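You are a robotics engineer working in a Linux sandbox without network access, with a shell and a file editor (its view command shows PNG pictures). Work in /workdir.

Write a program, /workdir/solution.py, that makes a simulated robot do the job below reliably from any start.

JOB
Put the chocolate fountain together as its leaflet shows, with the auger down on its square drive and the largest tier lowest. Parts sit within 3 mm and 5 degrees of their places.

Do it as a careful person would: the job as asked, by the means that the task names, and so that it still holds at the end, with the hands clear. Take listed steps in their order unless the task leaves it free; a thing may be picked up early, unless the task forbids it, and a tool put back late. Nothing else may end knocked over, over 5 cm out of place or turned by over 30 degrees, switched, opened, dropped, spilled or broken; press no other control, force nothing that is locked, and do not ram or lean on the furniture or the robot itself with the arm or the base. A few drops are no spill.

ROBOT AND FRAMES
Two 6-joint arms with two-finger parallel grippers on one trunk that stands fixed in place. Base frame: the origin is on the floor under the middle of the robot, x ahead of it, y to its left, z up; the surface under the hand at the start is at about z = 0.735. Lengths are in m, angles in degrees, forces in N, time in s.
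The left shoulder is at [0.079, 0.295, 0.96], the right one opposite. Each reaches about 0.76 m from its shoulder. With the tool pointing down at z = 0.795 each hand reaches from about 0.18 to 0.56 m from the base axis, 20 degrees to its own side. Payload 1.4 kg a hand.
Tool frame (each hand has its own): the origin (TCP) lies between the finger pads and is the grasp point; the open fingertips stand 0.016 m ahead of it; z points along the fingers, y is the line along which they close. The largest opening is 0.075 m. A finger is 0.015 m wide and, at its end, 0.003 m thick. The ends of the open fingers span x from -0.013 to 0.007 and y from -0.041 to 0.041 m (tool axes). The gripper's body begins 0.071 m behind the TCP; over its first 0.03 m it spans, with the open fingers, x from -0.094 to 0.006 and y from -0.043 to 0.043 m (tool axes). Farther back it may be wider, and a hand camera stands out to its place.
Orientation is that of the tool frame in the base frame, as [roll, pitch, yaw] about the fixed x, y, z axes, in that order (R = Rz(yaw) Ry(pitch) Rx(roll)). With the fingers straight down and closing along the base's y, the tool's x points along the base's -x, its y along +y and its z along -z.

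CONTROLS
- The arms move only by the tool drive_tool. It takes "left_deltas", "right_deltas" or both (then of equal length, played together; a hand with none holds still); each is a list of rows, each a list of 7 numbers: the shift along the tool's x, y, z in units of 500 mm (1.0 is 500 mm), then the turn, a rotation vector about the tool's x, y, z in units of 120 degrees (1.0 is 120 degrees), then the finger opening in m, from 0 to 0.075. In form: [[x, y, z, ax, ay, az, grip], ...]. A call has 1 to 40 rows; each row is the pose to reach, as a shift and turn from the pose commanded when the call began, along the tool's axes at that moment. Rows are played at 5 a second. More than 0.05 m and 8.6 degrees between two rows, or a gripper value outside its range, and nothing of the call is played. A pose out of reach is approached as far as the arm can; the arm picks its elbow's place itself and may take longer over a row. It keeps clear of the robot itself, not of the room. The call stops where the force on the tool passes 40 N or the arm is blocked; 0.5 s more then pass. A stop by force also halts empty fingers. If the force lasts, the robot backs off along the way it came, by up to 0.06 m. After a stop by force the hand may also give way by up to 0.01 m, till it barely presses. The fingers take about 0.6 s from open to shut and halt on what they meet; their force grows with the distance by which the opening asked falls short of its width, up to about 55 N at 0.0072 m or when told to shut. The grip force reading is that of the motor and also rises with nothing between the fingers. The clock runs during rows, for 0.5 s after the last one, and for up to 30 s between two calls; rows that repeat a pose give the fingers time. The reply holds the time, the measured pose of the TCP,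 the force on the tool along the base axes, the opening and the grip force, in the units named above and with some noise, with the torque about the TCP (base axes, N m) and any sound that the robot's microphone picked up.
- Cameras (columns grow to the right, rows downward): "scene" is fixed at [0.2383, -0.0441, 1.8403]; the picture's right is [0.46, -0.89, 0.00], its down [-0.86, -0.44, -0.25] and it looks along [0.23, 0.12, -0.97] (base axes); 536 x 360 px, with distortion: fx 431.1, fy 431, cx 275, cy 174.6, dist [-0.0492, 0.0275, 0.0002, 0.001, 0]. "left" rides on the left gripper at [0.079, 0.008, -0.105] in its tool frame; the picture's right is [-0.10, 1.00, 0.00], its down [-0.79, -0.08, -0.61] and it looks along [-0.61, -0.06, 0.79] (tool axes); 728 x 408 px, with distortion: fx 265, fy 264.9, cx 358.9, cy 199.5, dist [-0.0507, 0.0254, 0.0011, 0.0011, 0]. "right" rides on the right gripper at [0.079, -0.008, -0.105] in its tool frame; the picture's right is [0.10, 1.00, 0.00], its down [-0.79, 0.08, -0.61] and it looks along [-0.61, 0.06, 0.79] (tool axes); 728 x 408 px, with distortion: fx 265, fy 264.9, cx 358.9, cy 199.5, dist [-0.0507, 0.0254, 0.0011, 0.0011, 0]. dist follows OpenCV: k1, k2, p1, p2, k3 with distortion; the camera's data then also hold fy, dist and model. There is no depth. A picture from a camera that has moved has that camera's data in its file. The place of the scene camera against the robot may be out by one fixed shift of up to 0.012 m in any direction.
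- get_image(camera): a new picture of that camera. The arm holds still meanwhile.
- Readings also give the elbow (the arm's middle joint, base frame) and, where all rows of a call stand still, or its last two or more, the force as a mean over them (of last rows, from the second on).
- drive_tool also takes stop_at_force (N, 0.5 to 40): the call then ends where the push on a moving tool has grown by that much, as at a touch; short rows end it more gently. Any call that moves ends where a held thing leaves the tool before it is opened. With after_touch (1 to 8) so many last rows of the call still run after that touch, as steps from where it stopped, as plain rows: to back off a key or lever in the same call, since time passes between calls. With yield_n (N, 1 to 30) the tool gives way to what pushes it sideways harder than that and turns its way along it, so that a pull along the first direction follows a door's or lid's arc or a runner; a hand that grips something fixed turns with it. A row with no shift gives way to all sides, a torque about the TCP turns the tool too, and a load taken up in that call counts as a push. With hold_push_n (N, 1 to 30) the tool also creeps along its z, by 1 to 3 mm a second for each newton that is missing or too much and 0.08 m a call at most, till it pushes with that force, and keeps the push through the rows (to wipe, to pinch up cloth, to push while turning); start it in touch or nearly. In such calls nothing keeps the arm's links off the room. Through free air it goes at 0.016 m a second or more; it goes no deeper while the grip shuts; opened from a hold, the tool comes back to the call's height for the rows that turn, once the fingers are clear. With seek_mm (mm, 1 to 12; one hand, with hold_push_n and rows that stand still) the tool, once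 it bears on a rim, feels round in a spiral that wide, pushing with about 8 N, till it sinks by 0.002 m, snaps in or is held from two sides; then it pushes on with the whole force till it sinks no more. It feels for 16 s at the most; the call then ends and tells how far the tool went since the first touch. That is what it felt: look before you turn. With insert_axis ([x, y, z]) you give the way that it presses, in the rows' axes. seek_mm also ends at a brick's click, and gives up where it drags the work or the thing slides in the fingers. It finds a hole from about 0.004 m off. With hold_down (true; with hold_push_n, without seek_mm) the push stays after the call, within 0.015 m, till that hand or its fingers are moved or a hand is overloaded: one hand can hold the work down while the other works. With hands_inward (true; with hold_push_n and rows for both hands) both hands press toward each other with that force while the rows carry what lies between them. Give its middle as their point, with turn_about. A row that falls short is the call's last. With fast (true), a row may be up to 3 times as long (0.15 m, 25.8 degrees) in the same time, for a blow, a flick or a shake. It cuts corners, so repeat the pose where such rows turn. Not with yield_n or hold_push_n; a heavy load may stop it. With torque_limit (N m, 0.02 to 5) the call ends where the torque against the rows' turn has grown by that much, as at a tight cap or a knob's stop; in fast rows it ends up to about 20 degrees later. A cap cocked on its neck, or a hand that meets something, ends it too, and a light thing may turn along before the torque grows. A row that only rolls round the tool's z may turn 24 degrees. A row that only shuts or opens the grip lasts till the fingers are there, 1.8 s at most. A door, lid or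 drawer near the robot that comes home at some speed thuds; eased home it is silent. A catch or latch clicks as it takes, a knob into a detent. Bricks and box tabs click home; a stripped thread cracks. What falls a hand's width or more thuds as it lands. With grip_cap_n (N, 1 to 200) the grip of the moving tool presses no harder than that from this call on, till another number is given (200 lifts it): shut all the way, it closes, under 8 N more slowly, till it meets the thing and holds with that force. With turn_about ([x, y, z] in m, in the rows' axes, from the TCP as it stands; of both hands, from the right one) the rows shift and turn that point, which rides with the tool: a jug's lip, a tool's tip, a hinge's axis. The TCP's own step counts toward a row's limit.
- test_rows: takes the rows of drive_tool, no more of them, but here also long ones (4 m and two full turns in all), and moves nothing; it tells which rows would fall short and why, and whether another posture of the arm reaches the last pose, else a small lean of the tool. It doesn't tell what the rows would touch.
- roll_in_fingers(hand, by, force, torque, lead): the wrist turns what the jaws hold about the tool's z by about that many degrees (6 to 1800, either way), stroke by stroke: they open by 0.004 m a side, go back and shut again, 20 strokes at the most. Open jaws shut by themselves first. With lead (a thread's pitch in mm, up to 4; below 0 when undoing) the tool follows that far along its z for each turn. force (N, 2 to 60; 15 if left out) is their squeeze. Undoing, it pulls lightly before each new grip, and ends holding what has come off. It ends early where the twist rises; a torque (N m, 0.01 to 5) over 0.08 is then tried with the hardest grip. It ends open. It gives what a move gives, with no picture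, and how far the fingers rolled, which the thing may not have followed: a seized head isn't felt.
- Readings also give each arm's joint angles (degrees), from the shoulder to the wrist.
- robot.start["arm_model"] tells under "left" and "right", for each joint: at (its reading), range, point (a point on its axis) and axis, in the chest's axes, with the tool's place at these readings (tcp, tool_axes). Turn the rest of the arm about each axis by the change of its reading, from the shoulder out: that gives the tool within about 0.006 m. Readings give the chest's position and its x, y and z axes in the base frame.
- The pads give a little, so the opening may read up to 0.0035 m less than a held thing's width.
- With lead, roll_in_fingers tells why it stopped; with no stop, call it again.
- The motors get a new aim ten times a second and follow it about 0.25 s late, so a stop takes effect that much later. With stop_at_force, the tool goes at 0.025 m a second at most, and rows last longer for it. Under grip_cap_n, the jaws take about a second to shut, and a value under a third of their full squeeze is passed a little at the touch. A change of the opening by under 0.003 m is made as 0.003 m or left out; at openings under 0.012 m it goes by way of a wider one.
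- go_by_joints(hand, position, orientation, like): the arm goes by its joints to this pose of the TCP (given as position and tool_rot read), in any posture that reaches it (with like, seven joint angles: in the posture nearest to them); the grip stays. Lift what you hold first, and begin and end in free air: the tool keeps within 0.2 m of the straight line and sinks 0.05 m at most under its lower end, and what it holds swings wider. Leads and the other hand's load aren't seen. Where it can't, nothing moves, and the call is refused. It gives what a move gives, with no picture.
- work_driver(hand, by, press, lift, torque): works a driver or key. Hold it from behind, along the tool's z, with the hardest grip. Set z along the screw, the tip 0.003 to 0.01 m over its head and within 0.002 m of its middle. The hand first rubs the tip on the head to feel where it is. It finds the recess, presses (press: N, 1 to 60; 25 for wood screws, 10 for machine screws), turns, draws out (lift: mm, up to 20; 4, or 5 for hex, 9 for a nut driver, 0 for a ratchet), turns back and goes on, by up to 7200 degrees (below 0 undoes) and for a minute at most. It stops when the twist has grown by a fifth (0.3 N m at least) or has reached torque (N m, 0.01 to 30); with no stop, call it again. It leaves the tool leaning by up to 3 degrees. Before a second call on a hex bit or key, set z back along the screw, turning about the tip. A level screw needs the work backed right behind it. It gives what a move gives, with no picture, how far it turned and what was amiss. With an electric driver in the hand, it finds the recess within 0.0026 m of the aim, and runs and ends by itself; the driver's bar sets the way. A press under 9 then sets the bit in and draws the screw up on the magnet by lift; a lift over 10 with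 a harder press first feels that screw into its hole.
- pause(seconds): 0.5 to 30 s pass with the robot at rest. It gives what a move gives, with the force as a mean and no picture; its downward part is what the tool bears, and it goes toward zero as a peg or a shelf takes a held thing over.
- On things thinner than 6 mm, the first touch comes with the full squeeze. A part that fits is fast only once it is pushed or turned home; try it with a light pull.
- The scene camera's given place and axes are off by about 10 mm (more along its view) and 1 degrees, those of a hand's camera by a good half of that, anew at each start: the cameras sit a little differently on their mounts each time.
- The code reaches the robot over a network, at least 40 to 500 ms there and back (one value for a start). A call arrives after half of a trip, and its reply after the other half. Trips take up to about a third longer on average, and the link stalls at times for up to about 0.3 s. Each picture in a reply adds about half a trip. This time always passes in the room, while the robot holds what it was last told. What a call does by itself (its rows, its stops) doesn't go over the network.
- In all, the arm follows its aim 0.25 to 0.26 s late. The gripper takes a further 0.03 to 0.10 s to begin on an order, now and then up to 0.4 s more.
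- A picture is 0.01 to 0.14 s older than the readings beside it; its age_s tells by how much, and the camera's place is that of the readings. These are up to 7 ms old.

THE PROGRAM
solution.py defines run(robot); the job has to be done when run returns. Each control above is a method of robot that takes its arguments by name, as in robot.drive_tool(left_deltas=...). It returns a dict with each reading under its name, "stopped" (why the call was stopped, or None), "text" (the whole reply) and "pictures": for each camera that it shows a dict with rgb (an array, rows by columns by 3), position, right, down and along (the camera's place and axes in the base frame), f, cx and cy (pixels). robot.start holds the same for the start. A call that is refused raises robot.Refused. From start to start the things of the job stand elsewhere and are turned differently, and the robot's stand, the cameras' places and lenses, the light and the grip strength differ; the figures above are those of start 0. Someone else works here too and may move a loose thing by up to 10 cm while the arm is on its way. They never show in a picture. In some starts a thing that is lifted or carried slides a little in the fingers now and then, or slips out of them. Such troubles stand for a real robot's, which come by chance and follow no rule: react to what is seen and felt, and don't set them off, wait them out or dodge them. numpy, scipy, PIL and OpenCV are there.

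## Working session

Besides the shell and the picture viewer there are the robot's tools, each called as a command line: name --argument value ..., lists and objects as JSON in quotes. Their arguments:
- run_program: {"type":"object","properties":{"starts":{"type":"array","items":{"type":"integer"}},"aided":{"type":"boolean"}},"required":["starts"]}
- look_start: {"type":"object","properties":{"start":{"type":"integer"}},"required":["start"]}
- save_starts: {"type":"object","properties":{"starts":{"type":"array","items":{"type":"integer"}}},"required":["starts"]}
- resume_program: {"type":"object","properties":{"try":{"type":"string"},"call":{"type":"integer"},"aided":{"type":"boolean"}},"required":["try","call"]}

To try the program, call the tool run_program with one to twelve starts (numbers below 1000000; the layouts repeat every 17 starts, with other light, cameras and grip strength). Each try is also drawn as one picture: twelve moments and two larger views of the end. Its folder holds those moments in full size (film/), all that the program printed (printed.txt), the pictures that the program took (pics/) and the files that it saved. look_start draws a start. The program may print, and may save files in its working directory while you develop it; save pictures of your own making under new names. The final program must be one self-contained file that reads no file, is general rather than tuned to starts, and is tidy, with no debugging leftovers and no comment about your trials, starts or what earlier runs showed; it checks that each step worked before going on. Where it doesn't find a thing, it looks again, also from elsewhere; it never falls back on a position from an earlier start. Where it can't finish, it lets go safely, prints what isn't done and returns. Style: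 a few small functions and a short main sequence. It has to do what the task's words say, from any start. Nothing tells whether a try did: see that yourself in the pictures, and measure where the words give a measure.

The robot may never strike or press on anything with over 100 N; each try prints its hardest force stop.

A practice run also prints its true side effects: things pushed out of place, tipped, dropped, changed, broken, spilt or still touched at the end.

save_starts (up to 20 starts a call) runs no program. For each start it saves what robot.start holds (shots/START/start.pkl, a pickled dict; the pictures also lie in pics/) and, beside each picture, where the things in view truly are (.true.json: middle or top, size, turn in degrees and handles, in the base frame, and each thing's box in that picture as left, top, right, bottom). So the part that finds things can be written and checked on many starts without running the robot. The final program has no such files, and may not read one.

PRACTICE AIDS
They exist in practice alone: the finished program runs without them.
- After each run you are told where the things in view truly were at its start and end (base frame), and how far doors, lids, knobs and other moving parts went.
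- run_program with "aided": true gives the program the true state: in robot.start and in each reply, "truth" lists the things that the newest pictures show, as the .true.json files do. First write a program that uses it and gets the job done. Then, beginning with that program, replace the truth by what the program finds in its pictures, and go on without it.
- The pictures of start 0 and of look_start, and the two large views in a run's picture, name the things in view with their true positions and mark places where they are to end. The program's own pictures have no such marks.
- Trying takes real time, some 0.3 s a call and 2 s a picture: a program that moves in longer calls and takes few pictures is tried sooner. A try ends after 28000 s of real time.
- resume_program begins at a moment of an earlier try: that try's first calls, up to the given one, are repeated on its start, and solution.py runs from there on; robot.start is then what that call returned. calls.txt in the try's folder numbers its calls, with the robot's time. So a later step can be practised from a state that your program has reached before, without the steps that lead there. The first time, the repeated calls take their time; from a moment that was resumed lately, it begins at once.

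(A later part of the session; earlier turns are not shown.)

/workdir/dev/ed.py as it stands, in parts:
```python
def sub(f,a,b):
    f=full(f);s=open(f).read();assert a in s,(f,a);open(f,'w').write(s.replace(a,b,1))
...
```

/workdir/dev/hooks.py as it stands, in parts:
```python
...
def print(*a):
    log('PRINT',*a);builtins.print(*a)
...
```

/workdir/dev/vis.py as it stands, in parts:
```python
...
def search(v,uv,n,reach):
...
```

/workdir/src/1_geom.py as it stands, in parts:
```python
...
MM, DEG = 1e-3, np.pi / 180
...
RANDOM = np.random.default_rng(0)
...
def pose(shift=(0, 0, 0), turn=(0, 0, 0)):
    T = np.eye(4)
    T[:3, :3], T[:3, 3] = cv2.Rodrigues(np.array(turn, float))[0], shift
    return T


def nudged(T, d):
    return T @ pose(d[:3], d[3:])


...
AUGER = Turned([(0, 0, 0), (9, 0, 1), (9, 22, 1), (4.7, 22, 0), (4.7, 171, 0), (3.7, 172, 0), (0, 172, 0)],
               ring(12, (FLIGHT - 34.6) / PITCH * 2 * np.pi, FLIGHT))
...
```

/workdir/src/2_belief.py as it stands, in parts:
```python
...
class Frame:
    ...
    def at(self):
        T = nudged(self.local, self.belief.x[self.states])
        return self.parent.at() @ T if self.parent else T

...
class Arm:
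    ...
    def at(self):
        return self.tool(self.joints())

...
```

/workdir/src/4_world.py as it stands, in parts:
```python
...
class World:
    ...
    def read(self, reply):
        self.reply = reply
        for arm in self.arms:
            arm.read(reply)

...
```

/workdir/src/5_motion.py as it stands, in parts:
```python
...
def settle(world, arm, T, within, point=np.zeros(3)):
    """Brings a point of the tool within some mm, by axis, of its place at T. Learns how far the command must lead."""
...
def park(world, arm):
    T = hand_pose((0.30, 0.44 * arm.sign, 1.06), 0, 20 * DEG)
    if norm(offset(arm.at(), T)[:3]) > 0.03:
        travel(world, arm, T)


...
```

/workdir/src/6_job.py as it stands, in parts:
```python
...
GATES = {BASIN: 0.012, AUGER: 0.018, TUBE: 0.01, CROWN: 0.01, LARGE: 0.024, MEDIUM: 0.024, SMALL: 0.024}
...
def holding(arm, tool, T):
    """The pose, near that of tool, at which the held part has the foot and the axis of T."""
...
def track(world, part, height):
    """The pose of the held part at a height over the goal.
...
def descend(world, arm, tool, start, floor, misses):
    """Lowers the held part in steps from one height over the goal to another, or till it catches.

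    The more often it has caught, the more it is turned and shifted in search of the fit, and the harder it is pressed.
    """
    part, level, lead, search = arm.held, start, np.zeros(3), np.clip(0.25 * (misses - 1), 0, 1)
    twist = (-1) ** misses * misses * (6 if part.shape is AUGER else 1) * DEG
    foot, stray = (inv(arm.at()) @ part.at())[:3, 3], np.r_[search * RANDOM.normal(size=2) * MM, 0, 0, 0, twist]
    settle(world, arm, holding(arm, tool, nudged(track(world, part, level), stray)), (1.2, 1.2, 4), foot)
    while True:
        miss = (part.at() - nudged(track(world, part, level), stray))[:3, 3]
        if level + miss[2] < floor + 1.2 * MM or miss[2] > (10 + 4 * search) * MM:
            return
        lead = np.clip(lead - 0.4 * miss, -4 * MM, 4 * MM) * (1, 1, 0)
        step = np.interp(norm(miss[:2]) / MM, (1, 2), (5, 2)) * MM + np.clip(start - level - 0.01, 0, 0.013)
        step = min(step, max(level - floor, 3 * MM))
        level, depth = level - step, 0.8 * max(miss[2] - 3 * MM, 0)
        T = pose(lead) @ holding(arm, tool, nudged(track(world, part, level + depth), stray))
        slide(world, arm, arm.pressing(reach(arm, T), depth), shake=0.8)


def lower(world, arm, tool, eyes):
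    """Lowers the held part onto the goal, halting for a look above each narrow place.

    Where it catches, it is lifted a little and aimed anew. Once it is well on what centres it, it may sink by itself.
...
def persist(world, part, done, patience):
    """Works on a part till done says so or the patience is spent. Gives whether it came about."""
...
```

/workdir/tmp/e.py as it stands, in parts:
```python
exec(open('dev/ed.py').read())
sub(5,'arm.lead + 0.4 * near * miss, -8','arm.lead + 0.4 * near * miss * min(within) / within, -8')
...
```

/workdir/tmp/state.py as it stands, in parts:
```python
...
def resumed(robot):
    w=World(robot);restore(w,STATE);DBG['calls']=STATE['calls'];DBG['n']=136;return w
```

```bash
cd /workdir && ls runs/030_start174 runs/030_start172 | head -60; cat runs/030_start174/printed.txt | head -20; grep -n "MEASURE_DRIVE\|doesn't go\|LOWER\|SET_DOWN" runs/030_start174/log.txt | cut -c1-160 | head -40; cat dev/dbg.py dev/hooks.py
```

```text
runs/030_start172:
calls.txt
film
film.png
log.txt
o010.jpg
o011.jpg
o012.jpg
o013.jpg
o024.jpg
o025.jpg
o026.jpg
o027.jpg
o028.jpg
o029.jpg
o030.jpg
o031.jpg
o032.jpg
o033.jpg
o034.jpg
o035.jpg
o036.jpg
o037.jpg
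o038.jpg
o039.jpg
o040.jpg
o041.jpg
o042.jpg
o043.jpg
o044.jpg
o045.jpg
o046.jpg
o047.jpg
o048.jpg
o049.jpg
o050.jpg
o051.jpg
o052.jpg
o053.jpg
o054.jpg
o055.jpg
o056.jpg
o057.jpg
o058.jpg
o059.jpg
o060.jpg
o061.jpg
o062.jpg
o063.jpg
o064.jpg
o065.jpg
o066.jpg
o067.jpg
o068.jpg
o069.jpg
o070.jpg
o071.jpg
o072.jpg
o073.jpg
o074.jpg
auger: it doesn't go down
auger: it doesn't go down
auger: it doesn't go down
The fountain is complete.
42:SET_DOWN left   c33 rt160
71:MEASURE_DRIVE c57 rt236
92:SET_DOWN left   c70 rt275
179:PRINT auger: it doesn't go down
187:SET_DOWN left   c152 rt710
271:PRINT auger: it doesn't go down
279:SET_DOWN left   c231 rt1152
360:PRINT auger: it doesn't go down
368:SET_DOWN left   c307 rt1581
454:SET_DOWN right   c378 rt1924
516:SET_DOWN right   c427 rt2162
573:SET_DOWN left   c473 rt2350
617:SET_DOWN left   c506 rt2474
680:SET_DOWN right   c556 rt2678
731:SET_DOWN left   c596 rt2853
786:SET_DOWN right   c638 rt3036
835:SET_DOWN right   c676 rt3156
np.set_printoptions(precision=2,suppress=True,linewidth=200)
def draw(w,view,k=1,txt=''):
    im=cv2.resize(np.uint8(view.rgb.clip(0,255)),None,fx=k,fy=k,interpolation=cv2.INTER_CUBIC)
    for p in [w.mat]+w.known():
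        T=inv(view.T)@p.at();o=seen_outline(view,p.shape,T,view.hands+w.things(p),4);m=getattr(view,"match",{}).get(p,np.nan)
        col=(0,160,255) if m!=m else (0,255,0) if m>0.4 else (255,0,255)
        for u in view.project(apply(T,o[:,:3])): cv2.circle(im,tuple(np.round(((u+.5)*k-.5)*16).astype(int)),10,col,-1,cv2.LINE_AA,4)
    im=np.ascontiguousarray(im[::-1,::-1]);cv2.putText(im,str(txt),(5,20),0,0.6,(0,255,255),2)
    return im
def truth_name(p): return {'base':'fountain base'}.get(p.name,'tower tube' if 'tube' in p.name else p.name)


# ---- debug hooks
import pickle,time,traceback,os,builtins
CAP=800
DBG=dict(n=0,calls=0,truth={},t0=time.time())
def log(*a):
    with open('log.txt','a') as f: builtins.print(*a,file=f)
def print(*a):
    log('PRINT',*a);builtins.print(*a)
def note_truth(o,w):
    out=''
    for t in o.get('truth') or []:
        if 'board' in t['name'] or 'leaflet' in t['name']: continue
        k=(t['name'],tuple(t['centre']),t['tilt'],t['yaw'] if t['name'] in('auger','fountain base') else 0)
        if any(a.held and truth_name(a.held)==t['name'] and norm(middle(a.held.at(),a.held.shape)-t['centre'])<0.04 for a in w.arms):
            out='T%s/%d'%((np.array(t['centre'])/MM).round().astype(int),t['tilt'])+('/%d'%k[3] if k[3] else '');continue
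        L=DBG['truth'].setdefault(t['name'],[])
        if not any(norm(np.subtract(k[1],j[1]))<0.0019 and abs(k[2]-j[2])<2 and abs(k[3]-j[3])<3 for j in L[-(4 if 'tube' in k[0] else 1):]): L.append(k);log('      TRUTH',*k)
    return out
_snap=World.snap
def snap(self,arm):
    g=self.robot.get_image;got=[]
    class P:
        def get_image(_,camera): got.append(g(camera=camera));return got[0]
    r=self.robot;self.robot=P();v=_snap(self,arm);self.robot=r;DBG['calls']+=1
    v.n=DBG['n'];DBG['n']+=1;note_truth(got[0],self)
    pickle.dump(dict(side=arm.side,pic=got[0]['pictures'][arm.side],truth=got[0].get('truth'),read={k:x for k,x in self.reply.items() if k not in('pictures','truth','arm_model')},state=dump(self)),open('v%03d.pkl'%v.n,'wb'))
    return v
World.snap=snap
def frames_of(w): return [w.mat,*w.parts,w.goal]
def dump(w):
    F=[None,*w.arms,*frames_of(w)];plain=lambda o:{k:v for k,v in vars(o).items() if v is None or isinstance(v,(np.ndarray,np.generic,float,int,bool,str))}
    return dict(x=w.belief.x.copy(),P=w.belief.P.copy(),calls=DBG['calls'],cams=[a.camera.local for a in w.arms],w=plain(w),parts=[(F.index(p.parent),plain(p)) for p in frames_of(w)],arms=[(F.index(a.held),plain(a)) for a in w.arms])
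def restore(w,d):
    F=[None,*w.arms,*frames_of(w)];w.belief.x=d['x'].copy();w.belief.P=d['P'].copy();vars(w).update(d['w'])
    for p,(i,v) in zip(frames_of(w),d['parts']): vars(p).update(v);p.parent=F[i]
    for a,(i,v) in zip(w.arms,d['arms']): vars(a).update(v);a.held=F[i]
    for a,T in zip(w.arms,d['cams']): a.camera.local=T
def rel(w,p,G=None):
    G=seat(w,p) if G is None else G;T=inv(G)@p.at();R=G[:3,:3]
    return '%s@%s t%s'%(p.name,(R@T[:3,3]/MM).round(1),((R@T[:3,2])[:2]/DEG).round(1))+(' y%.0f'%(np.arctan2(T[1,0],T[0,0])/DEG) if p.shape is AUGER else '')
_look=World.look
def look(self,arm,*a,**k):
    T0=arm.at();H=[(x,x.held,inv(x.at())@x.held.at()) for x in self.arms if x.held]
    v=_look(self,arm,*a,**k)
    log('    look',v.n,arm.side[0],'c%d'%DBG['calls'],' '.join('%s:%d'%(p.name[:4],m*100) for p,m in v.match.items() if m>=0),'d',((arm.at()-T0)[:3,3]/MM).round(1),*['%s dh%s'%(rel(self,p),(offset(G,inv(x.at())@p.at())[:5]/[MM,MM,MM,DEG,DEG]).round(1)) for x,p,G in H])
    cv2.imwrite('o%03d.jpg'%v.n,draw(self,v,1.5,v.n)[:,:,::-1])
    return v
World.look=look
_init=World.__init__
def init(self,robot):
    class R:
        def __getattr__(_,k): return getattr(robot,k)
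        def drive_tool(_,**k): DBG['calls']+=1;return robot.drive_tool(**k)
    _init(self,R())
World.__init__=init
_drive=drive
def drive(world,arm,corners,*a,**k):
    if DBG['calls']>CAP: raise SystemError('cap')
    try: return _drive(world,arm,corners,*a,**k)
    finally:
        o=world.reply
        e=((arm.at()-arm.tool(corners[-1]))[:3,3]/MM+arm.lead/MM).round(1) if len(corners) else ''
        near=arm.held and norm(arm.held.at()[:2,3]-world.goal.at()[:2,3])<0.03
        log('  drive',arm.side[0],'t%.0f/%.0f'%(o['clock'],time.time()-DBG['t0']),(arm.at()[:3,3]/MM).round().astype(int),'e',e,'L',(arm.lead/MM).round(1),'F',np.round(o[arm.side+'_wrist_force']).astype(int),'g%.1f/%.0f'%(arm.gap/MM,o[arm.side+'_finger_force']),rel(world,arm.held,world.goal.at()) if near else '',note_truth(o,world),('STOP '+o['stopped']) if o['stopped'] else '',*['NOTE '+l for l in o['text'].split('\n') if 'sound' in l or 'short' in l or 'heard' in l])
def traced(name,after=None):
    f=globals()[name]
    def g(*a,**k):
        log(name.upper(),*[getattr(x,'name',getattr(x,'side','')) for x in a[1:]],'c%d'%DBG['calls'],'rt%.0f'%(time.time()-DBG['t0']))
        r=f(*a,**k)
        if after: log(' =',name,after(r,*a))
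        return r
    globals()[name]=g
traced('survey',lambda r,w,*a:[(p.name,middle(p.at(),p.shape).round(3).tolist(),round(np.arccos(min(1,p.at()[2,2]))/DEG)) if p.known else p.name+' MISSING' for p in w.parts if not(p.placed and p.parent)])
traced('measure_drive',lambda r,w:w.drive_turn/DEG)
traced('plan',lambda r,w,p,pk,m:(r[0].side,'tilts',[round(np.arctan2(-T[2,0],-T[2,2])/DEG) for T in r[1:3]],'q',[(r[0].solve(T)/DEG).round() for T in r[1:3] if r[0].solve(T) is not None],'cost %.1f'%cheapest(pk,m)[0],'' if r[3] is None else 'STAGE %s'%r[3][:3,2:].T))
traced('pick');traced('carry');traced('set_down',lambda r,w,*a:[rel(w,p) for p in w.parts if not p.placed][0]);traced('descend');traced('withdraw')
np.set_printoptions(precision=2,suppress=True,linewidth=200)
def leans(w): return ' '.join('%s%s'%(p.name[:4],((p.at()-w.base.at())[:2,3]/MM).round(1).tolist()) for p in [w.basin,*w.parts[4:9:2],w.parts[-1]]).replace(', ',',')
_inspect=inspect
def inspect(w):
    a=leans(w);_inspect(w);T={t['name']:np.array(t['centre']) for n in (1,2) for t in pickle.load(open('v%03d.pkl'%(DBG['n']-n),'rb'))['truth'] or []}
    log('LEAN before',a);log('LEAN after ',leans(w))
    if 'fountain base' in T: log('LEAN truth ',*['%s%s'%(k[:4],((T[k]-T['fountain base'])[:2]/MM).round().astype(int)) for k in ('basin','large tier','medium tier','small tier','crown') if k in T])
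```

```bash
cd /workdir && sed -n '71,135p' runs/030_start174/log.txt | sed 's/  */ /g; s/\[ /[/g' | cut -c1-190; grep "TRUTH fountain base" runs/030_start174/log.txt
```

```text
MEASURE_DRIVE c57 rt236
 drive r t134/240 [302 -439 1060] e [2. 0.9 -0.4] L [0. 0. 0.] F [2 0 1] g75.0/0 
 drive l t139/243 [318 14 904] e [0.9 -1.1 -1.4] L [0. 0. 0.] F [0 0 -1] g75.0/0 
 look 23 l c60 basi:84 auge:34 lowe:90 larg:89 midd:86 medi:83 uppe:99 smal:91 crow:77 mat:99 d [1.2 0.8 -0.5]
 = measure_drive -4.796869495205879
PICK auger c60 rt245
PLAN auger c60 rt247
 = plan ('left', 'tilts', [28, 30], 'q', [array([24., 10., 109., 35., 80., -12.]), array([45., 10., 95., 45., 89., 0.])], 'cost 1.3', '')
 drive l t147/254 [402 137 978] e [-1.7 -1. 1. ] L [0. 0. 0.] F [-2 0 -1] g32.1/0 
 look 24 l c62 basi:91 auge:68 medi:92 mat:95 d [0. -0.1 0.3]
 drive l t151/258 [397 137 928] e [-0.3 1.1 -1.9] L [0. 0. 0.] F [0 0 0] g32.1/0 
 look 25 l c64 basi:87 auge:76 larg:75 medi:91 mat:95 d [-0.2 0.6 -0.4]
 drive l t154/262 [397 136 917] e [-0.8 0.1 -0.1] L [0. 0. 0.] F [2 -1 -1] g32.1/0 
 drive l t155/263 [398 136 918] e L [0. 0. 0.] F [0 0 0] g8.7/57 
 look 26 l c67 basi:84 auge:71 larg:77 medi:96 mat:94 d [-0. -0.1 0.1] auger@[50.3 113.3 -61.9] t[-0.2 -0.1] y6 dh[0.1 0.3 0.1 0.1 -0.1]
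 drive l t158/269 [396 136 974] e [-1.1 0.4 -4.3] L [0. 0. 0.] F [-1 0 -2] g8.7/56 T[408 131 888]/0/-90 
 look 27 l c69 basi:92 auge:64 medi:92 mat:96 d [0.1 0.1 -0. ] auger@[48.1 114.1 -6.2] t[0.2 -0.2] y5 dh[0.1 -0.3 0.1 -0.1 -0. ]
CARRY left c69 rt270
PLAN auger c69 rt270
 = plan ('left', 'tilts', [30, 30], 'q', [array([25., 5., 102., 45., 82., -12.]), array([45., 10., 95., 45., 89., 0.])], 'cost 0.7', '')
 drive l t162/275 [349 22 1013] e [0.5 -0.6 -0.8] L [0. 0. 0.] F [2 -1 1] g8.7/56 auger@[-0.9 -0.4 45.2] t[0.5 -0.1] y-5 T[359 17 927]/1/-96 
SET_DOWN left c70 rt275
 drive r t165/279 [237 -86 998] e [-0.7 0.1 -0.3] L [0. 0. 0.] F [1 0 1] g75.0/0 T[359 17 927]/1/-96 
 look 28 l c72 basi:89 auge:69 larg:79 medi:87 crow:85 mat:95 d [0. -0. -0.] auger@[-1. 0.3 33. ] t[0.5 -0. ] y-0 dh[-0. -0.3 0. -0.1 0. ]
 look 29 r c73 basi:80 auge:63 midd:83 uppe:82 mat:97 d [0.1 -0.3 -0.1] auger@[-0.5 -0.3 32.3] t[0.6 -0.1] y0 dh[0.3 -0.2 -0.6 0.1 0.1]
DESCEND left c73 rt283
 drive l t169/287 [348 23 1011] e [0.3 -0. -1.7] L [0. 0. 0.] F [-1 2 -2] g8.7/56 auger@[-0.3 0.4 30.6] t[0.2 -0.1] y0 T[358 18 926]/0/-96 
 drive l t171/291 [348 24 1008] e [0.1 0.4 0.2] L [0. 0. 0.] F [-2 2 0] g8.7/56 auger@[-0.1 -0.3 27.4] t[0.1 0.2] y0 T[358 17 923]/0/-96 
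 drive l t174/295 [348 25 1002] e [0.7 1.4 -1.3] L [0. 0. 0.] F [-2 2 -2] g8.7/56 auger@[0.5 1.6 21. ] t[0.1 -0.1] y0 T[358 18 916]/0/-96 
 drive l t176/298 [348 24 1000] e [-0. 0.9 -0. ] L [0. 0. 0.] F [0 1 -1] g8.7/56 auger@[-0.5 0.4 19.2] t[0.1 -0.1] y-0 T[358 18 914]/0/-96 
 drive l t178/305 [349 23 998] e [0.8 -0. 6.2] L [0. 0. 0.] F [0 0 1] g8.7/56 auger@[2.3 -2.7 17.5] t[-0.5 0.6] y0 T[360 15 913]/1/-96 
 drive l t181/315 [350 21 997] e [4.4 -4.5 16.3] L [0. 0. 0.] F [-1 2 4] g8.7/56 auger@[7. -7.8 16.7] t[-1.5 1.6] y0 T[361 14 913]/0/-96 
 look 30 l c80 basi:90 auge:67 larg:79 medi:88 smal:87 crow:88 mat:95 d [0.3 -0.3 0.7] auger@[2.5 -3.6 17.5] t[0. 0.2] y-0 dh[-5.6 4.3 0.4 1.4 1.8]
 look 31 r c81 basi:81 auge:78 midd:78 uppe:82 mat:97 d [-0. -0.1 -0.1] auger@[2.4 -3.4 17.5] t[0.2 -0. ] y-0 dh[-0.1 0.1 -0.1 0.2 0.2]
DESCEND left c81 rt321
 drive l t185/330 [348 24 999] e [0.2 -0.6 -3.6] L [0. 0. 0.] F [0 0 -1] g8.7/56 auger@[-0.1 -0.4 18.9] t[0.1 -0. ] y-6 T[357 17 913]/0/-101 
 drive l t187/333 [348 25 998] e [-0.2 0.1 0.5] L [0. 0. 0.] F [0 1 0] g8.7/56 auger@[-0.5 0.7 17.9] t[0.1 -0.1] y-6 T[357 18 913]/0/-101 
 drive l t190/338 [348 24 996] e [-0.5 -0. 3.8] L [0. 0. 0.] F [0 0 4] g8.7/56 auger@[0.6 -0.6 16.3] t[-0.3 0.1] y-6 T[358 18 911]/0/-101 
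 drive l t192/345 [347 25 996] e [-0.2 -0.2 8.5] L [0. 0. 0.] F [0 -2 3] g8.7/56 auger@[1.8 -1.6 16.1] t[-0.8 0.6] y-6 T[358 18 911]/0/-101 
 drive l t194/351 [348 24 995] e [3. -3.2 14.3] L [0. 0. 0.] F [0 2 4] g8.7/56 auger@[3.1 -3.3 15. ] t[-1. 1.1] y-6 T[358 18 911]/0/-101 
 look 32 l c87 basi:92 auge:56 larg:78 medi:87 crow:83 mat:95 d [-0.1 -0.2 0.5] auger@[1.9 -2.5 15.2] t[-0.7 0.8] y-6 dh[-1.3 1. -0.3 0.3 0.4]
 look 33 r c88 basi:82 auge:63 midd:80 uppe:83 mat:98 d [0. -0.2 -0. ] auger@[0.9 -1.2 15.2] t[-0.4 0.4] y-6 dh[-1. 0.8 0.1 0.3 0.4]
DESCEND left c88 rt355
 drive l t198/363 [344 24 993] e [-3.2 1.2 -7.2] L [0. 0. 0.] F [0 1 -2] g8.7/56 auger@[-5.7 3.3 12.9] t[1. -0.7] y11 T[357 19 908]/1/-90 
 drive l t200/369 [346 23 999] e [-0.7 0.5 -1. ] L [2.5 -1.3 0.9] F [-1 1 -1] g8.7/56 auger@[-1.6 1.6 19.1] t[0.5 -0.4] y12 T[359 17 914]/2/-91 
 drive l t203/374 [348 22 999] e [0.6 -0.2 -1.4] L [3.4 -2. 1. ] F [-1 0 -1] g8.7/56 auger@[-0.8 0.9 18.7] t[0.6 -0.4] y12 T[360 16 913]/1/-91 
 drive l t205/380 [348 23 999] e [1.3 -0.1 -1. ] L [3.9 -2.3 1.2] F [0 0 0] g8.7/56 auger@[0.3 1.3 19.1] t[0.5 -0.5] y12 T[360 17 913]/1/-90 
 drive l t208/387 [348 22 999] e [1.3 -0.1 2.3] L [4. -2.9 1.3] F [-1 0 1] g8.7/56 auger@[0.2 0.6 18.6] t[0.6 -0.5] y12 T[361 16 913]/1/-91 
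 drive l t210/395 [349 22 998] e [1.8 -0. 6.9] L [4. -2.9 1.3] F [0 0 2] g8.7/56 auger@[2.4 -0.9 18.3] t[0. -0.] y12 T[361 16 913]/1/-91 
 drive l t212/403 [349 21 999] e [3.9 -2.6 9.1] L [4. -2.9 1.3] F [-1 0 4] g8.7/56 auger@[3.1 -2. 18.5] t[-0.3 0.1] y12 T[361 16 913]/1/-91 
 drive l t215/410 [349 22 998] e [5.7 -3.8 11.1] L [4. -2.9 1.3] F [1 1 2] g8.7/56 auger@[2.8 -1.5 17.7] t[-0.2 0.1] y12 T[361 16 913]/1/-91 
 look 34 l c97 basi:91 auge:62 larg:85 medi:96 smal:88 crow:84 mat:99 d [0.1 -0.1 0. ] auger@[4. -2.2 17.9] t[-0.7 0.3] y12 dh[0.9 -0.6 0.2 -0.2 -0.4]
 look 35 r c98 basi:84 auge:76 midd:85 uppe:83 mat:98 d [-0.1 0.1 -0.1] auger@[4.1 -2.2 17.8] t[-0.7 0.3] y12 dh[0. 0. -0. 0. 0.]
DESCEND left c98 rt415
 drive l t218/421 [351 22 1002] e [1.6 -2.6 -0.8] L [4. -2.9 1.3] F [-1 -1 -1] g8.7/56 auger@[1.8 -1.9 22. ] t[0.1 -0.3] y-18 T[359 15 917]/0/-121 
 drive l t221/424 [352 22 1004] e [2.9 -2.4 1.2] L [3.5 -2.2 1.4] F [-2 0 -1] g8.7/56 auger@[3.2 -2.6 24. ] t[0.1 -0.1] y-18 T[361 16 919]/0/-121 
 drive l t223/427 [352 23 1004] e [2.1 -1.5 0.6] L [2.4 -1.3 1.3] F [0 -1 0] g8.7/56 auger@[1.8 -1.5 23.4] t[0.3 -0.1] y-18 T[360 16 918]/0/-121 
 drive l t226/430 [351 24 1002] e [1.5 -0.9 -1.4] L [1.9 -0.8 1.2] F [0 0 -2] g8.7/56 auger@[1. -0.4 21.4] t[0.3 -0.3] y-18 T[359 17 916]/0/-121 
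 drive l t228/434 [351 24 998] e [1.5 -0.7 0.5] L [1.9 -0.8 1.2] F [0 -1 2] g8.7/56 auger@[1.3 -1.1 18.3] t[0.1 0. ] y-18 T[359 17 913]/0/-121 
 drive l t230/439 [351 24 998] e [2.2 -1.4 5.1] L [1.9 -0.8 1.2] F [0 0 2] g8.7/56 auger@[2.9 -2.1 18.4] t[-0.3 0.3] y-18 T[360 17 913]/0/-121 
 drive l t233/445 [351 24 998] e [4. -2.7 6.7] L [1.9 -0.8 1.2] F [0 -1 2] g8.7/56 auger@[3.8 -2.8 18.1] t[-0.6 0.6] y-18 T[360 16 913]/1/-121 
 drive l t235/452 [351 24 998] e [5.2 -4.2 10.4] L [1.9 -0.8 1.2] F [0 -1 4] g8.7/56 auger@[3.8 -3.5 18.2] t[-0.8 0.9] y-18 T[361 16 913]/1/-121 
 drive l t238/460 [349 25 997] e [6.2 -6.4 16.6] L [1.9 -0.8 1.2] F [0 1 5] g8.7/56 auger@[3.2 -3.7 17.3] t[-1.1 1.2] y-18 T[360 17 913]/2/-121 
 look 36 l c108 basi:90 auge:74 larg:71 medi:94 crow:71 mat:92 d [0.7 0.3 0.5] auger@[3.3 -3.5 17.8] t[-1. 1.3] y-18 dh[-0.8 -0.1 0. -0.1 0.2]
 look 37 r c109 basi:86 auge:72 midd:78 uppe:81 mat:97 d [-0. -0.1 -0.1] auger@[3.2 -3.2 17.8] t[-0.9 1.2] y-18 dh[-0.1 0.1 -0. 0.1 0.1]
      TRUTH fountain base (0.358, 0.018, 0.787) 0 176.0
```

```bash
cd /workdir && cat > dev/aug.py <<'E'
import re,sys
for run in sys.argv[1:]:
    L=open('runs/%s/log.txt'%run).read().split('\n')
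    base=[l for l in L if 'TRUTH fountain base' in l]
    md=[l for l in L if '= measure_drive' in l]
    print('==',run,[b.split('base')[1] for b in base],md)
    cur=None;on=False
    for l in L:
        if l.startswith('MEASURE_DRIVE'): on=True
        if not on: continue
        if l.startswith('DESCEND') or '= set_down' in l or l.startswith('PRINT'):
            if cur: print('  ',' '.join(cur))
            cur=[] if l.startswith('DESCEND') else None
            if not l.startswith('DESCEND'): print(l[:100])
            if '= set_down' in l and 'auger' not in l: break
        if l.startswith('PICK') and 'auger' not in l: break
        m=re.search(r'F \[\s*(-?\d+)\s+(-?\d+)\s+(-?\d+)\].*auger@.* y(-?\d+) T\[\s*(-?\d+)\s+(-?\d+)\s+(-?\d+)\]/(\d+)(?:/(-?\d+))?',l)
        if m and cur is not None:
            g=m.groups()
            if not cur: cur.append('y%s'%g[3])
            cur.append('%d,%d,%d/%s/%s(%s)'%(int(g[4])%10,abs(int(g[5]))%10,int(g[6])-895,g[7],g[8],g[2]))
E
python3 dev/aug.py 030_start174 030_start172
```

```text
== 030_start174 [' (0.358, 0.018, 0.787) 0 176.0'] [' = measure_drive -4.796869495205879']
   y0 8,8,31/0/-96(-2) 8,7,28/0/-96(0) 8,8,21/0/-96(-2) 8,8,19/0/-96(-1) 0,5,18/1/-96(1) 1,4,18/0/-96(4)
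   y-6 7,7,18/0/-101(-1) 7,8,18/0/-101(0) 8,8,16/0/-101(4) 8,8,16/0/-101(3) 8,8,16/0/-101(4)
   y11 7,9,13/1/-90(-2) 9,7,19/2/-91(-1) 0,6,18/1/-91(-1) 0,7,18/1/-90(0) 1,6,18/1/-91(1) 1,6,18/1/-91(2) 1,6,18/1/-91(4) 1,6,18/1/-91(2)
   y-18 9,5,22/0/-121(-1) 1,6,24/0/-121(-1) 0,6,23/0/-121(0) 9,7,21/0/-121(-2) 9,7,18/0/-121(2) 0,7,18/0/-121(2) 0,6,18/1/-121(2) 1,6,18/1/-121(4) 0,7,18/2/-121(5)
   y24 8,8,23/0/-79(1) 9,7,20/0/-79(-1) 8,8,17/0/-79(2) 8,9,17/1/-79(4) 9,8,17/0/-80(5)
   y-28 8,0,12/2/-98(-2) 9,0,12/1/-98(-1) 0,6,19/2/-99(-1) 2,0,24/3/-99(-1) 0,1,20/3/-99(-1) 0,1,20/3/-99(0) 9,2,20/3/-99(2) 9,2,20/3/-99(2) 9,2,20/3/-99(2) 0,2,20/3/-99(2) 0,2,20/3/-99(4)
   y36 8,4,26/1/-33(0) 7,3,26/1/-33(0) 9,3,25/2/-34(-1) 7,4,25/1/-34(0) 7,6,22/1/-34(-1) 8,4,20/2/-34(2) 8,5,20/2/-34(1) 8,5,20/2/-34(3) 7,5,20/3/-34(6)
   y-42 9,0,27/1/-112(-3) 0,0,26/1/-112(-1) 0,0,20/1/-112(1) 9,0,17/1/-112(0) 9,0,17/1/-112(1) 8,0,17/1/-112(5)
PRINT auger: it doesn't go down
   y0 7,9,31/0/-71(1) 7,9,28/0/-71(-1) 8,8,23/0/-71(0) 8,8,18/0/-71(1) 7,9,17/1/-71(4) 8,9,17/1/-71(4)
   y-6 7,8,20/0/-76(-1) 7,8,18/0/-77(0) 8,6,18/1/-77(3) 8,6,18/1/-77(4) 9,7,18/1/-77(3)
   y12 8,1,21/0/-59(-1) 7,0,23/0/-59(-1) 8,8,23/0/-59(0) 8,8,18/0/-59(1) 9,7,18/1/-59(1) 9,7,18/1/-59(2) 9,8,18/1/-59(5) 8,8,18/2/-59(6)
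   y-18 7,7,23/0/-88(-2) 7,7,18/0/-89(-1) 8,8,16/0/-89(2) 8,9,16/1/-89(2) 8,9,16/1/-89(6)
   y24 7,0,20/1/-47(-1) 7,8,20/0/-47(1) 7,6,18/0/-47(-1) 8,5,18/1/-48(2) 8,6,18/1/-47(1) 8,6,18/1/-47(3) 8,6,18/1/-48(5) 8,7,18/2/-47(3)
   y-30 9,7,22/0/-101(0) 9,7,18/0/-102(0) 9,8,16/0/-101(2) 8,8,16/0/-101(4) 8,9,16/1/-101(3) 8,9,16/1/-101(4)
   y35 6,8,7/2/-92(-2) 9,5,20/2/-92(0) 7,2,20/4/-91(0) 7,4,20/3/-91(-1) 5,5,20/4/-91(0) 5,5,20/4/-91(2) 4,5,20/4/-91(1) 4,5,20/4/-91(3) 4,5,20/4/-91(3) 4,5,20/5/-91(3) 3,6,20/5/-91(4)
   y-42 2,8,26/0/-168(-1) 1,9,24/1/-169(0) 3,8,22/0/-168(0) 1,9,18/0/-168(0) 3,8,18/1/-169(1) 2,8,18/1/-168(2) 2,9,18/1/-168(4)
PRINT auger: it doesn't go down
   y0 8,9,30/0/-126(1) 7,9,29/0/-126(0) 8,8,31/0/-126(-1) 9,7,26/0/-126(0) 8,7,20/0/-126(-1) 9,7,18/1/-126(4) 0,6,18/1/-126(3) 0,7,18/2/-126(6)
   y-6 6,7,21/0/-132(-1) 7,7,18/0/-132(0) 8,7,18/0/-132(2) 8,7,18/1/-132(2) 7,8,18/1/-132(4) 7,7,18/1/-132(6)
   y12 8,8,21/0/-114(-1) 8,8,17/0/-114(0) 8,8,17/0/-114(0) 8,8,17/1/-114(3) 8,8,17/0/-114(5)
   y-18 7,7,21/0/-144(-1) 8,7,18/0/-144(0) 9,6,18/1/-144(1) 9,6,18/1/-144(2) 9,6,18/1/-144(4) 9,6,18/2/-144(5)
   y24 8,9,22/0/-102(-1) 7,7,22/0/-102(-1) 8,8,16/0/-102(0) 8,8,16/0/-102(4) 8,8,16/0/-102(4) 8,9,16/1/-102(5)
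   y-30 8,8,21/1/-155(-2) 7,9,18/1/-155(-1) 8,8,21/1/-155(-1) 9,7,17/1/-155(0) 8,7,17/0/-155(3) 8,7,17/0/-155(5) 8,8,17/0/-155(4) 8,8,17/0/-155(6)
   y36 7,7,21/1/-89(-2) 7,6,21/1/-89(-2) 8,7,17/0/-89(-1) 8,8,16/0/-89(4) 8,8,16/0/-90(3) 8,8,13/0/-90(4)
   y-41 9,9,2/1/-98(-3) 9,8,15/1/-98(-2) 9,8,16/1/-98(-2) 0,4,18/1/-98(-2) 9,4,18/1/-98(2) 9,4,18/0/-98(4) 9,4,18/0/-98(5) 9,4,18/1/-98(5)
PRINT auger: it doesn't go down
   y-0 7,8,31/0/-58(-1) 8,8,32/0/-58(-2) 8,7,27/0/-58(2) 6,9,23/0/-58(0) 8,7,23/0/-58(0) 8,7,18/0/-58(3) 9,6,18/1/-58(3) 9,6,18/1/-58(5)
   y-6 7,8,21/0/-63(0) 7,7,18/0/-64(0) 9,5,18/0/-64(0) 9,5,18/1/-64(3) 9,6,18/1/-64(2) 9,7,18/1/-64(5)
   y12 7,0,20/0/-46(0) 8,8,23/0/-46(-1) 9,8,19/0/-46(-1) 9,8,17/0/-46(4) 8,8,17/0/-46(5) 8,8,17/0/-46(4)
   y-18 8,6,22/0/-75(1) 9,6,18/0/-75(0) 1,5,18/1/-76(1) 0,6,18/1/-76(3) 0,6,18/1/-76(2) 0,6,18/1/-76(4) 0,7,18/2/-76(4)
   y24 8,6,23/0/-34(-1) 7,5,18/0/-34(1) 0,4,18/1/-34(2) 9,4,18/1/-33(3) 9,4,18/1/-34(2) 9,5,18/1/-34(5)
   y-30 8,8,23/0/-87(-1) 9,7,20/0/-87(1) 9,8,16/0/-87(-2) 8,8,16/0/-87(3) 8,8,16/0/-87(5) 8,9,16/1/-87(2)
 = set_down auger@[ 0.3 -0.4  0.1] t[0.1 0.4] y0
== 030_start172 [' (0.386, 0.03, 0.787) 0 -90.0'] [' = measure_drive -0.7941856427762505']
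   y0 5,0,34/0/-91(-1) 5,9,30/0/-91(0) 6,9,25/0/-91(0) 5,9,20/0/-91(-1) 7,8,18/1/-91(1) 8,7,18/0/-91(5)
   y-6 4,9,19/1/-97(0) 4,9,17/0/-97(0) 5,0,16/0/-97(2) 5,0,16/0/-97(4) 5,0,16/0/-97(6)
   y11 5,0,15/1/-86(-2) 5,0,15/1/-86(-1) 9,7,21/2/-86(0) 8,7,20/1/-86(1) 8,7,20/2/-86(0) 9,7,20/2/-86(0) 9,7,20/2/-86(3) 8,7,20/3/-86(2) 8,7,20/3/-86(2) 8,7,20/3/-86(4)
   y-18 5,8,26/1/-116(-1) 5,0,25/0/-116(-1) 6,9,21/0/-116(-1) 8,9,18/0/-116(1) 8,8,18/1/-116(1) 7,9,18/1/-116(0) 7,9,18/1/-116(4)
   y23 6,0,25/0/-74(-2) 6,9,17/0/-74(0) 6,0,17/0/-74(0) 6,0,17/0/-74(2) 6,0,17/0/-75(5)
   y-28 5,2,12/2/-94(-2) 6,2,12/2/-94(0) 0,3,23/3/-95(0) 0,1,22/3/-95(-1) 6,5,20/3/-95(1) 8,5,20/4/-96(3) 8,5,20/4/-95(3) 8,5,20/4/-96(3) 8,5,20/4/-96(3) 8,5,20/4/-95(4) 8,5,20/4/-95(6)
   y36 7,8,26/0/-29(0) 7,7,26/0/-29(-1) 6,9,24/1/-29(-1) 5,7,19/1/-29(0) 7,8,18/0/-29(2) 7,8,18/0/-29(1) 7,7,18/1/-29(3) 7,8,18/1/-29(4)
   y-42 6,8,25/0/-108(-1) 7,8,18/0/-108(0) 7,7,18/0/-108(0) 8,7,18/0/-108(2) 8,7,18/1/-108(1) 7,8,18/1/-108(3) 7,8,18/1/-108(2)
PRINT auger: it doesn't go down
   y0 4,9,31/1/-67(0) 4,9,32/0/-67(-1) 5,8,28/0/-67(0) 4,9,23/0/-67(0) 5,8,19/0/-67(1) 6,7,18/0/-67(2) 7,7,18/1/-67(5)
   y-6 3,9,20/1/-73(0) 5,0,22/0/-74(0) 6,9,18/0/-73(-2) 6,9,17/0/-74(3) 5,0,17/0/-74(4) 5,0,17/1/-74(4)
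   y12 7,1,21/0/-56(-2) 6,1,20/0/-56(-1) 6,0,17/0/-56(-1) 6,0,17/0/-56(4) 5,0,17/0/-56(4) 5,0,17/0/-56(6)
   y-18 5,9,22/0/-86(-2) 6,0,17/1/-86(0) 6,9,12/0/-86(0) 6,9,7/0/-86(-1) 6,9,2/0/-86(0)
 = set_down auger@[ 0.2  0.1 -0.6] t[-0.1  0.3] y0
```

```bash
cd /workdir && cat src/5_motion.py; sed -n 1,181p src/1_geom.py | grep -n "AUGER\|BASE\b\|PITCH" 
```

```text
# ---------------------------------------------------------------- moving

# What each arm's controller keeps out of, going by its own readings.
KEEP_OUT = box((-200, 165), (-465, 465), (788, 880))
FURNITURE = [box((-900, 900), (-1500, 1500), (-200, -12)), box((-167, 167), (-382, 382), (-200, 0))]
LEAFLET = Convex((x, y, z) for x, z in ((183, -12), (340, 255), (520, 255), (520, -12)) for y in (-320, 320))
SHAKE = np.outer([0.6, -0.6, 0.5, -0.5, 0.4, -0.3, 0.2, 0], [0.4, 0.4, 0.4, 1, 1, 1]) * DEG


class Trouble(Exception):
    """A step didn't work out."""


class Obstacles:
    """What an arm has to keep clear of: the furniture, some things, and the other arm in some postures."""

    def __init__(self, world, arm, things=None, other_at=None):
        mat, other = world.mat.at(), world.other(arm)
        self.arm, self.solids = arm, [(inv(mat), solid) for solid in [LEAFLET, *FURNITURE]]
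        self.solids += [(arm.root.local @ inv(arm.root.at()), KEEP_OUT), (inv(world.trunk), SHELF)]
        clouds = [apply(T, shape.cloud) for T, shape in things or world.things(arm.held)]
        if not world.auger.known:
            clouds.append(apply(world.holder(), AUGER.cloud))
        for q in [other.joints()] if other_at is None else other_at:
            clouds += [apply(T, body.cloud) for T, body in other.bodies(q, OPEN)]
        self.cloud = np.vstack(clouds)

    def clearance(self, q, gap, load=None):
        """The least distance of the arm, and of a load given as (pose in the hand, shape), from all this."""
        bodies = self.arm.bodies(q, gap)
        if load:
            bodies.append((self.arm.tool(q) @ load[0], load[1].hull))
        own = np.vstack([apply(T, body.corners) for T, body in bodies])
        return min([body.distance(inv(T), self.cloud) for T, body in bodies]
                   + [solid.distance(back, own) for back, solid in self.solids])


def in_steps(arm, corners, shift, turn):
    """Joint angles on straight lines between the corners, at most a shift and a turn of the tool apart."""
    path = []
    for a, b in zip(corners, corners[1:]):
        probes = [arm.tool(q) for q in np.linspace(a, b, 7)]
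        moves = 6 * np.array([offset(*pair) for pair in zip(probes, probes[1:])])
        count = max(norm(moves[:, :3], axis=1).max() / shift, norm(moves[:, 3:], axis=1).max() / turn)
        path += list(np.linspace(a, b, int(count) + 2)[1:])
    return path


def drive(world, arm, corners, pace=0.035):
    """Leads an arm through true joint angles, and checks that it got through and kept its load."""
    aims = [q - arm.droop(q) for q in corners] or [arm.aim]
    aims = in_steps(arm, [arm.aim, *aims], pace, min(7.5, 220 * pace) * DEG)
    for first in range(0, len(aims), 40):
        start, *poses = [arm.chain(q, arm.root.local)[6] for q in [arm.aim, *aims[first:first + 40]]]
        rows, gap = [[*offset(start, T) / np.repeat([0.5, 120 * DEG], 3), arm.grip] for T in poses], arm.gap
        world.read(world.robot.drive_tool(**{arm.side + "_deltas": np.array(rows).tolist()}))
        arm.aim = aims[first:first + 40][-1]
        stopped = world.reply["stopped"] or abs(arm.aim - arm.q).max() > 10 * DEG
        for halted in world.arms if stopped else []:
            halted.aim, halted.lead = halted.q, np.zeros(3)
        if arm.held and arm.gap < 0.85 * gap:
            lost, arm.held = arm.held, None
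            lost.known = False
            set_grip(world, arm, opening(lost.shape))
            raise Trouble("it slipped out of the fingers")
        if stopped:
            raise Trouble("the arm was stopped on its way")
    if arm.held:
        arm.held.loosen(0.1, 0.1, 0.2)


def reach(arm, T):
    q = arm.solve(T)
    if q is None:
        raise Trouble("a pose is out of reach")
    return q


def slide(world, arm, T, shake=0.0):
    """Moves the tool along a straight line; a fading shake near the end frees the joints from friction."""
    start = arm.tool(arm.aim + arm.droop(arm.aim))
    way = offset(start, pose(arm.lead) @ T)
    shares = np.linspace(0, 1, max(int(norm(way[:3]) / 0.01) + 2, len(SHAKE)))[1:]
    line = np.array([reach(arm, nudged(start, share * way)) for share in [*shares, 1]])
    line[-len(SHAKE):] += shake * SHAKE
    drive(world, arm, line)


def settle(world, arm, T, within, point=np.zeros(3)):
    """Brings a point of the tool within some mm, by axis, of its place at T. Learns how far the command must lead."""
    for _ in range(4):
        near = norm(offset(arm.at(), T)[:3]) < 0.02
        slide(world, arm, T, shake=1.0)
        miss = apply(T, point) - apply(arm.at(), point)
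        if norm(miss / within) < MM:
            break
        arm.lead = np.clip(arm.lead + 0.4 * near * miss * min(within) / within, -8 * MM, 8 * MM)


def back_off(world, arm):
    """Draws an empty hand back along the straight line that leaves it most room."""
    start, obstacles, options = arm.at(), Obstacles(world, arm), []
    for rise, far in product((0.1, 0.6, 1.5, 100), (0.04, 0.08)):
        way = unit(rise * UP - unit(start[:3, 2] * (1, 1, 0)))
        line = [arm.solve(pose(way * d) @ start) for d in np.linspace(0.01, far, 5)]
        if all(q is not None for q in line):
            options.append((sum(1 / max(obstacles.clearance(q, arm.gap), MM) for q in line), tuple(way * far)))
    if options and obstacles.clearance(arm.joints(), arm.gap) < 0.03:
        slide(world, arm, pose(min(options)[1]) @ start)


def travel(world, arm, T):
    """Takes the tool to a pose by a way that is clear of everything."""
    ends, obstacles = [arm.joints(), reach(arm, T)], Obstacles(world, arm)
    load = arm.held and (inv(arm.at()) @ arm.held.at(), arm.held.shape)
    gap = arm.gap if arm.held else max(arm.gap, arm.grip)
    rooms = [obstacles.clearance(q, gap, load) - 2 * MM for q in ends]

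    def clear(q):
        need = min(0.03, *(room + 0.03 * norm(q - end) for room, end in zip(rooms, ends)))
        return obstacles.clearance(q, gap, load) > need

    for attempt in range(600):
        scale = min(1, attempt / 60)
        shifts = [scale * (RANDOM.normal(size=3) * 0.07 * scale + UP * RANDOM.uniform(0, 0.3)) for _ in ends]
        turns = RANDOM.normal(size=(2, 3)) * 0.3 * scale ** 2
        vias = [arm.solve(pose(shift) @ arm.tool(q) @ pose(turn=turn)) for shift, turn, q in zip(shifts, turns, ends)]
        corners = [q for q in vias if q is not None] + ends[1:]
        if all(map(clear, RANDOM.permutation(in_steps(arm, ends[:1] + corners, 0.02, 5 * DEG)))):
            arm.lead = np.zeros(3)
            return drive(world, arm, corners, 0.028 if arm.held else 0.04)
    raise Trouble("no clear way was found")


def set_grip(world, arm, gap):
    arm.grip = gap
    drive(world, arm, [])


def park(world, arm):
    T = hand_pose((0.30, 0.44 * arm.sign, 1.06), 0, 20 * DEG)
    if norm(offset(arm.at(), T)[:3]) > 0.03:
        travel(world, arm, T)


def hand_pose(point, heading, tilt):
    """The tool at a point, its fingers swung from straight down by tilt toward a heading."""
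    return pose(point, UP * heading) @ pose(turn=(0, np.pi - tilt, 0))


def viewpoint(world, arm, points, apart=(), other_at=None, steep=0.6, but=None, distances=(0.2, 0.25, 0.31)):
    """The best tool pose, and its merit, from which to see some points, unlike the given ways of looking."""
    target, obstacles, other = points.mean(0), Obstacles(world, arm, other_at=other_at), world.other(arm)
    blockers = world.things(but) + [b for q in (other_at or [])[:1] for b in other.bodies(q, 0.04)]
    headings, tilts, options = range(-180, 180, 15), range(-15, 61, 15), []
    for heading, tilt, far, aside in product(headings, tilts, distances, (-0.5, 0, 0.5)):
        T = hand_pose(target, heading * DEG, tilt * DEG)
        way = unit(np.array([-0.36, aside, 1]))
        T = T @ pose(-far * way - arm.camera.local[:3, 3])
        way = T[:3, :3] @ way
        merit = (-3 * far - abs(way[2] + steep) - 0.2 * abs(aside)
                 - sum((unit(way[:2]) @ unit(a[:2])) ** 2 for a in apart))
        options.append((merit, T))
    for merit, T in sorted(options, key=lambda option: -option[0]):
        q = arm.solve(T)
        if (q is not None and arm.room(q) > 5 * DEG and obstacles.clearance(q, OPEN) > 0.035
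                and unhidden((T @ arm.camera.local)[:3, 3], points, blockers).mean() > 0.6):
            return merit, T
    return -np.inf, None


161:BASE = Turned([(0, 0, 0), (67, 1.5, 0), (71.6, 7.7, 0), (65.7, 47, 0), (63, 50, 0), (12.4, 50, 1), (12.4, 58.2, 0),
165:FLIGHT, PITCH = np.arange(30, 150, 0.7), 22
166:AUGER = Turned([(0, 0, 0), (9, 0, 1), (9, 22, 1), (4.7, 22, 0), (4.7, 171, 0), (3.7, 172, 0), (0, 172, 0)],
167:               ring(12, (FLIGHT - 34.6) / PITCH * 2 * np.pi, FLIGHT))
```

```bash
cd /workdir && cat dev/ed.py dev/mkresume.py build.sh && python3 - <<'E'
exec(open('dev/ed.py').read())
sub(6,'''    The more often it has caught, the more it is turned and shifted in search of the fit, and the harder it is pressed.
    """
    part, level, lead, search = arm.held, start, np.zeros(3), np.clip(0.25 * (misses - 1), 0, 1)
    twist = (-1) ** misses * misses * (6 if part.shape is AUGER else 1) * DEG
    foot, stray = (inv(arm.at()) @ part.at())[:3, 3], np.r_[search * RANDOM.normal(size=2) * MM, 0, 0, 0, twist]
    settle(world, arm, holding(arm, tool, nudged(track(world, part, level), stray)), (1.2, 1.2, 4), foot)
    while True:
        miss = (part.at() - nudged(track(world, part, level), stray))[:3, 3]
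        if level + miss[2] < floor + 1.2 * MM or miss[2] > (10 + 4 * search) * MM:
            return
        lead = np.clip(lead - 0.4 * miss, -4 * MM, 4 * MM) * (1, 1, 0)
        step = np.interp(norm(miss[:2]) / MM, (1, 2), (5, 2)) * MM + np.clip(start - level - 0.01, 0, 0.013)
        step = min(step, max(level - floor, 3 * MM))
        level, depth = level - step, 0.8 * max(miss[2] - 3 * MM, 0)
        T = pose(lead)''','''    The more often it has caught, the more it is turned and shifted in search of the fit, and the harder it is pressed.
    An auger that bears on top of the drive is turned on, step by step, till it sinks onto the square.
    """
    part, level, lead, search = arm.held, start, np.zeros(3), np.clip(0.25 * (misses - 1), 0, 1)
    twists = list((-1) ** misses * np.arange(-misses - 1, misses + 1) * (6 if part is world.auger else 1) * DEG)
    foot, stray = (inv(arm.at()) @ part.at())[:3, 3], np.r_[search * RANDOM.normal(size=2) * MM, 0, 0, 0, twists.pop()]
    settle(world, arm, holding(arm, tool, nudged(track(world, part, level), stray)), (1.2, 1.2, 4), foot)
    while True:
        miss = (part.at() - nudged(track(world, part, level), stray))[:3, 3]
        if level + miss[2] < floor + 1.2 * MM:
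            return
        if miss[2] < (10 + 4 * search) * MM:
            lead = np.clip(lead - 0.4 * miss, -4 * MM, 4 * MM) * (1, 1, 0)
            step = np.interp(norm(miss[:2]) / MM, (1, 2), (5, 2)) * MM + np.clip(start - level - 0.01, 0, 0.013)
            level -= min(step, max(level - floor, 3 * MM))
        elif part is world.auger and twists and level + miss[2] > GATES[AUGER] - 5 * MM:
            stray[5] = twists.pop()
        else:
            return
        depth = 0.8 * max(miss[2] - 3 * MM, 0)
        T = pose(lead)''')
E
grep -n "def pressing" -A14 src/2_belief.py; for r in runs/02[78]_* runs/030_*; do echo -n "$r: "; python3 dev/aug.py $(basename $r) | grep -c "^   y"; done
```

```text
def sub(f,a,b):
    f=full(f);s=open(f).read();assert a in s,(f,a);open(f,'w').write(s.replace(a,b,1))
def between(f,a,b,new):
    f=full(f);s=open(f).read();i=s.index(a);j=s.index(b,i) if b else len(s);open(f,'w').write(s[:i]+new+s[j:])
def full(f):
    import glob
    return glob.glob('src/%d_*.py'%f)[0] if isinstance(f,int) else f
import sys,pickle,base64,zlib
exec(open('dev/st.py').read());e=raw(sys.argv[1],int(sys.argv[2]));d=e['state']
open('tmp/state.py','w').write('import base64,zlib\nSTATE=pickle.loads(zlib.decompress(base64.b64decode(%r)))\n'%base64.b64encode(zlib.compress(pickle.dumps(d)))+'''def resumed(robot):
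    w=World(robot);restore(w,STATE);DBG['calls']=STATE['calls'];DBG['n']=%d;return w
'''%(int(sys.argv[2])+1))
print('call',d['calls'])
#!/bin/bash
cd /workdir; cat src/[1-9]*.py > solution.py
if [ "$1" != final ]; then cat dev/dbg.py dev/hooks.py "$@" >> solution.py; fi
python3 -c "import ast;ast.parse(open('solution.py').read())"
168:    def pressing(self, q, depth):
169-        """The pose, lower by a depth, toward which the soft arm presses straight down if it is held up at q."""
170-        lever = self.levers(q, (0, 0, 0))[0]
171-        return self.tool(q + depth * lever / STIFFNESS / (lever ** 2 / STIFFNESS).sum())
172-
173-    def joints(self):
174-        return self.q + self.error(self.lever)
175-
176-    def tool(self, q):
177-        return self.chain(q, self.root.at())[6]
178-
179-    def at(self):
180-        return self.tool(self.joints())
181-
182-    def depends(self):
runs/027_start158: 1
runs/027_start159: 1
runs/027_start160: 1
runs/027_start161: 1
runs/027_start162: 1
runs/027_start169: 2
runs/028_start163: 2
runs/028_start164: 1
runs/028_start165: 2
runs/028_start166: 1
runs/028_start167: 1
runs/028_start168: 2
runs/028_start170: 1
runs/028_start173: 2
runs/030_start171: 1
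runs/030_start172: 12
runs/030_start174: 30
runs/030_start179: 1
runs/030_start180: 1
runs/030_start185: 1
runs/030_start186: 1
runs/030_start187: 1
```

```bash
cd /workdir && export OMP_NUM_THREADS=1 OPENBLAS_NUM_THREADS=1 && python3 dev/mkresume.py 030_start174 27 && cat > tmp/x.py <<'E'
def run(robot):
    w=resumed(robot);w.due=w.auger;w.drive_turn+=16*DEG
    print(persist(w,w.auger,seated,10))
    for a in w.arms: park(w,a)
E
./build.sh tmp/state.py tmp/x.py; sed -n 66,72p runs/030_start174/calls.txt | cut -c1-120
```

```text
call 69
66 154.9 s drive_tool
67 155.2 s get_image
68 158.1 s drive_tool
69 158.3 s get_image
70 161.9 s drive_tool
71 165.2 s drive_tool
72 165.4 s get_image
```

resume_program --try "030_start174" --call 69 --aided true

```text
start 174: the program ran to its end; ended at 266 s after 52 calls; force stops 0; side effects: none; picture: runs/031_start174/film.png
truly, at the start (base frame, m): fountain base middle [0.358, 0.018, 0.787], turned 176.0 degrees; tower tube middle [0.234, 0.336, 0.777], turned -16.0 degrees; basin middle [0.372, 0.354, 0.763], turned -79.0 degrees; tower tube middle [0.413, 0.193, 0.777], turned -22.0 degrees; auger middle [0.409, 0.131, 0.833], turned -90.0 degrees; medium tier middle [0.267, -0.163, 0.763], turned -90.0 degrees; large tier middle [0.396, -0.269, 0.763], turned -90.0 degrees; tower tube middle [0.192, 0.199, 0.777], turned -157.0 degrees; crown middle [0.393, -0.145, 0.759], turned 95.0 degrees; small tier middle [0.254, -0.354, 0.763], turned -157.0 degrees; fountain board middle [0.318, 0.006, 0.753], turned -90.0 degrees; fountain leaflet middle [0.642, -0.083, 0.868], turned -103.0 degrees
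truly, at the end (base frame, m): fountain base middle [0.358, 0.018, 0.787], turned 176.0 degrees; tower tube middle [0.234, 0.336, 0.777], turned -16.0 degrees; basin middle [0.358, 0.018, 0.813], turned -149.0 degrees; tower tube middle [0.413, 0.193, 0.777], turned -22.0 degrees; auger middle [0.358, 0.018, 0.895], turned -94.0 degrees; medium tier middle [0.267, -0.163, 0.763], turned -90.0 degrees; large tier middle [0.396, -0.269, 0.763], turned -90.0 degrees; tower tube middle [0.192, 0.199, 0.777], turned -157.0 degrees; crown middle [0.393, -0.145, 0.759], turned 95.0 degrees; small tier middle [0.254, -0.354, 0.763], turned -157.0 degrees
True
```

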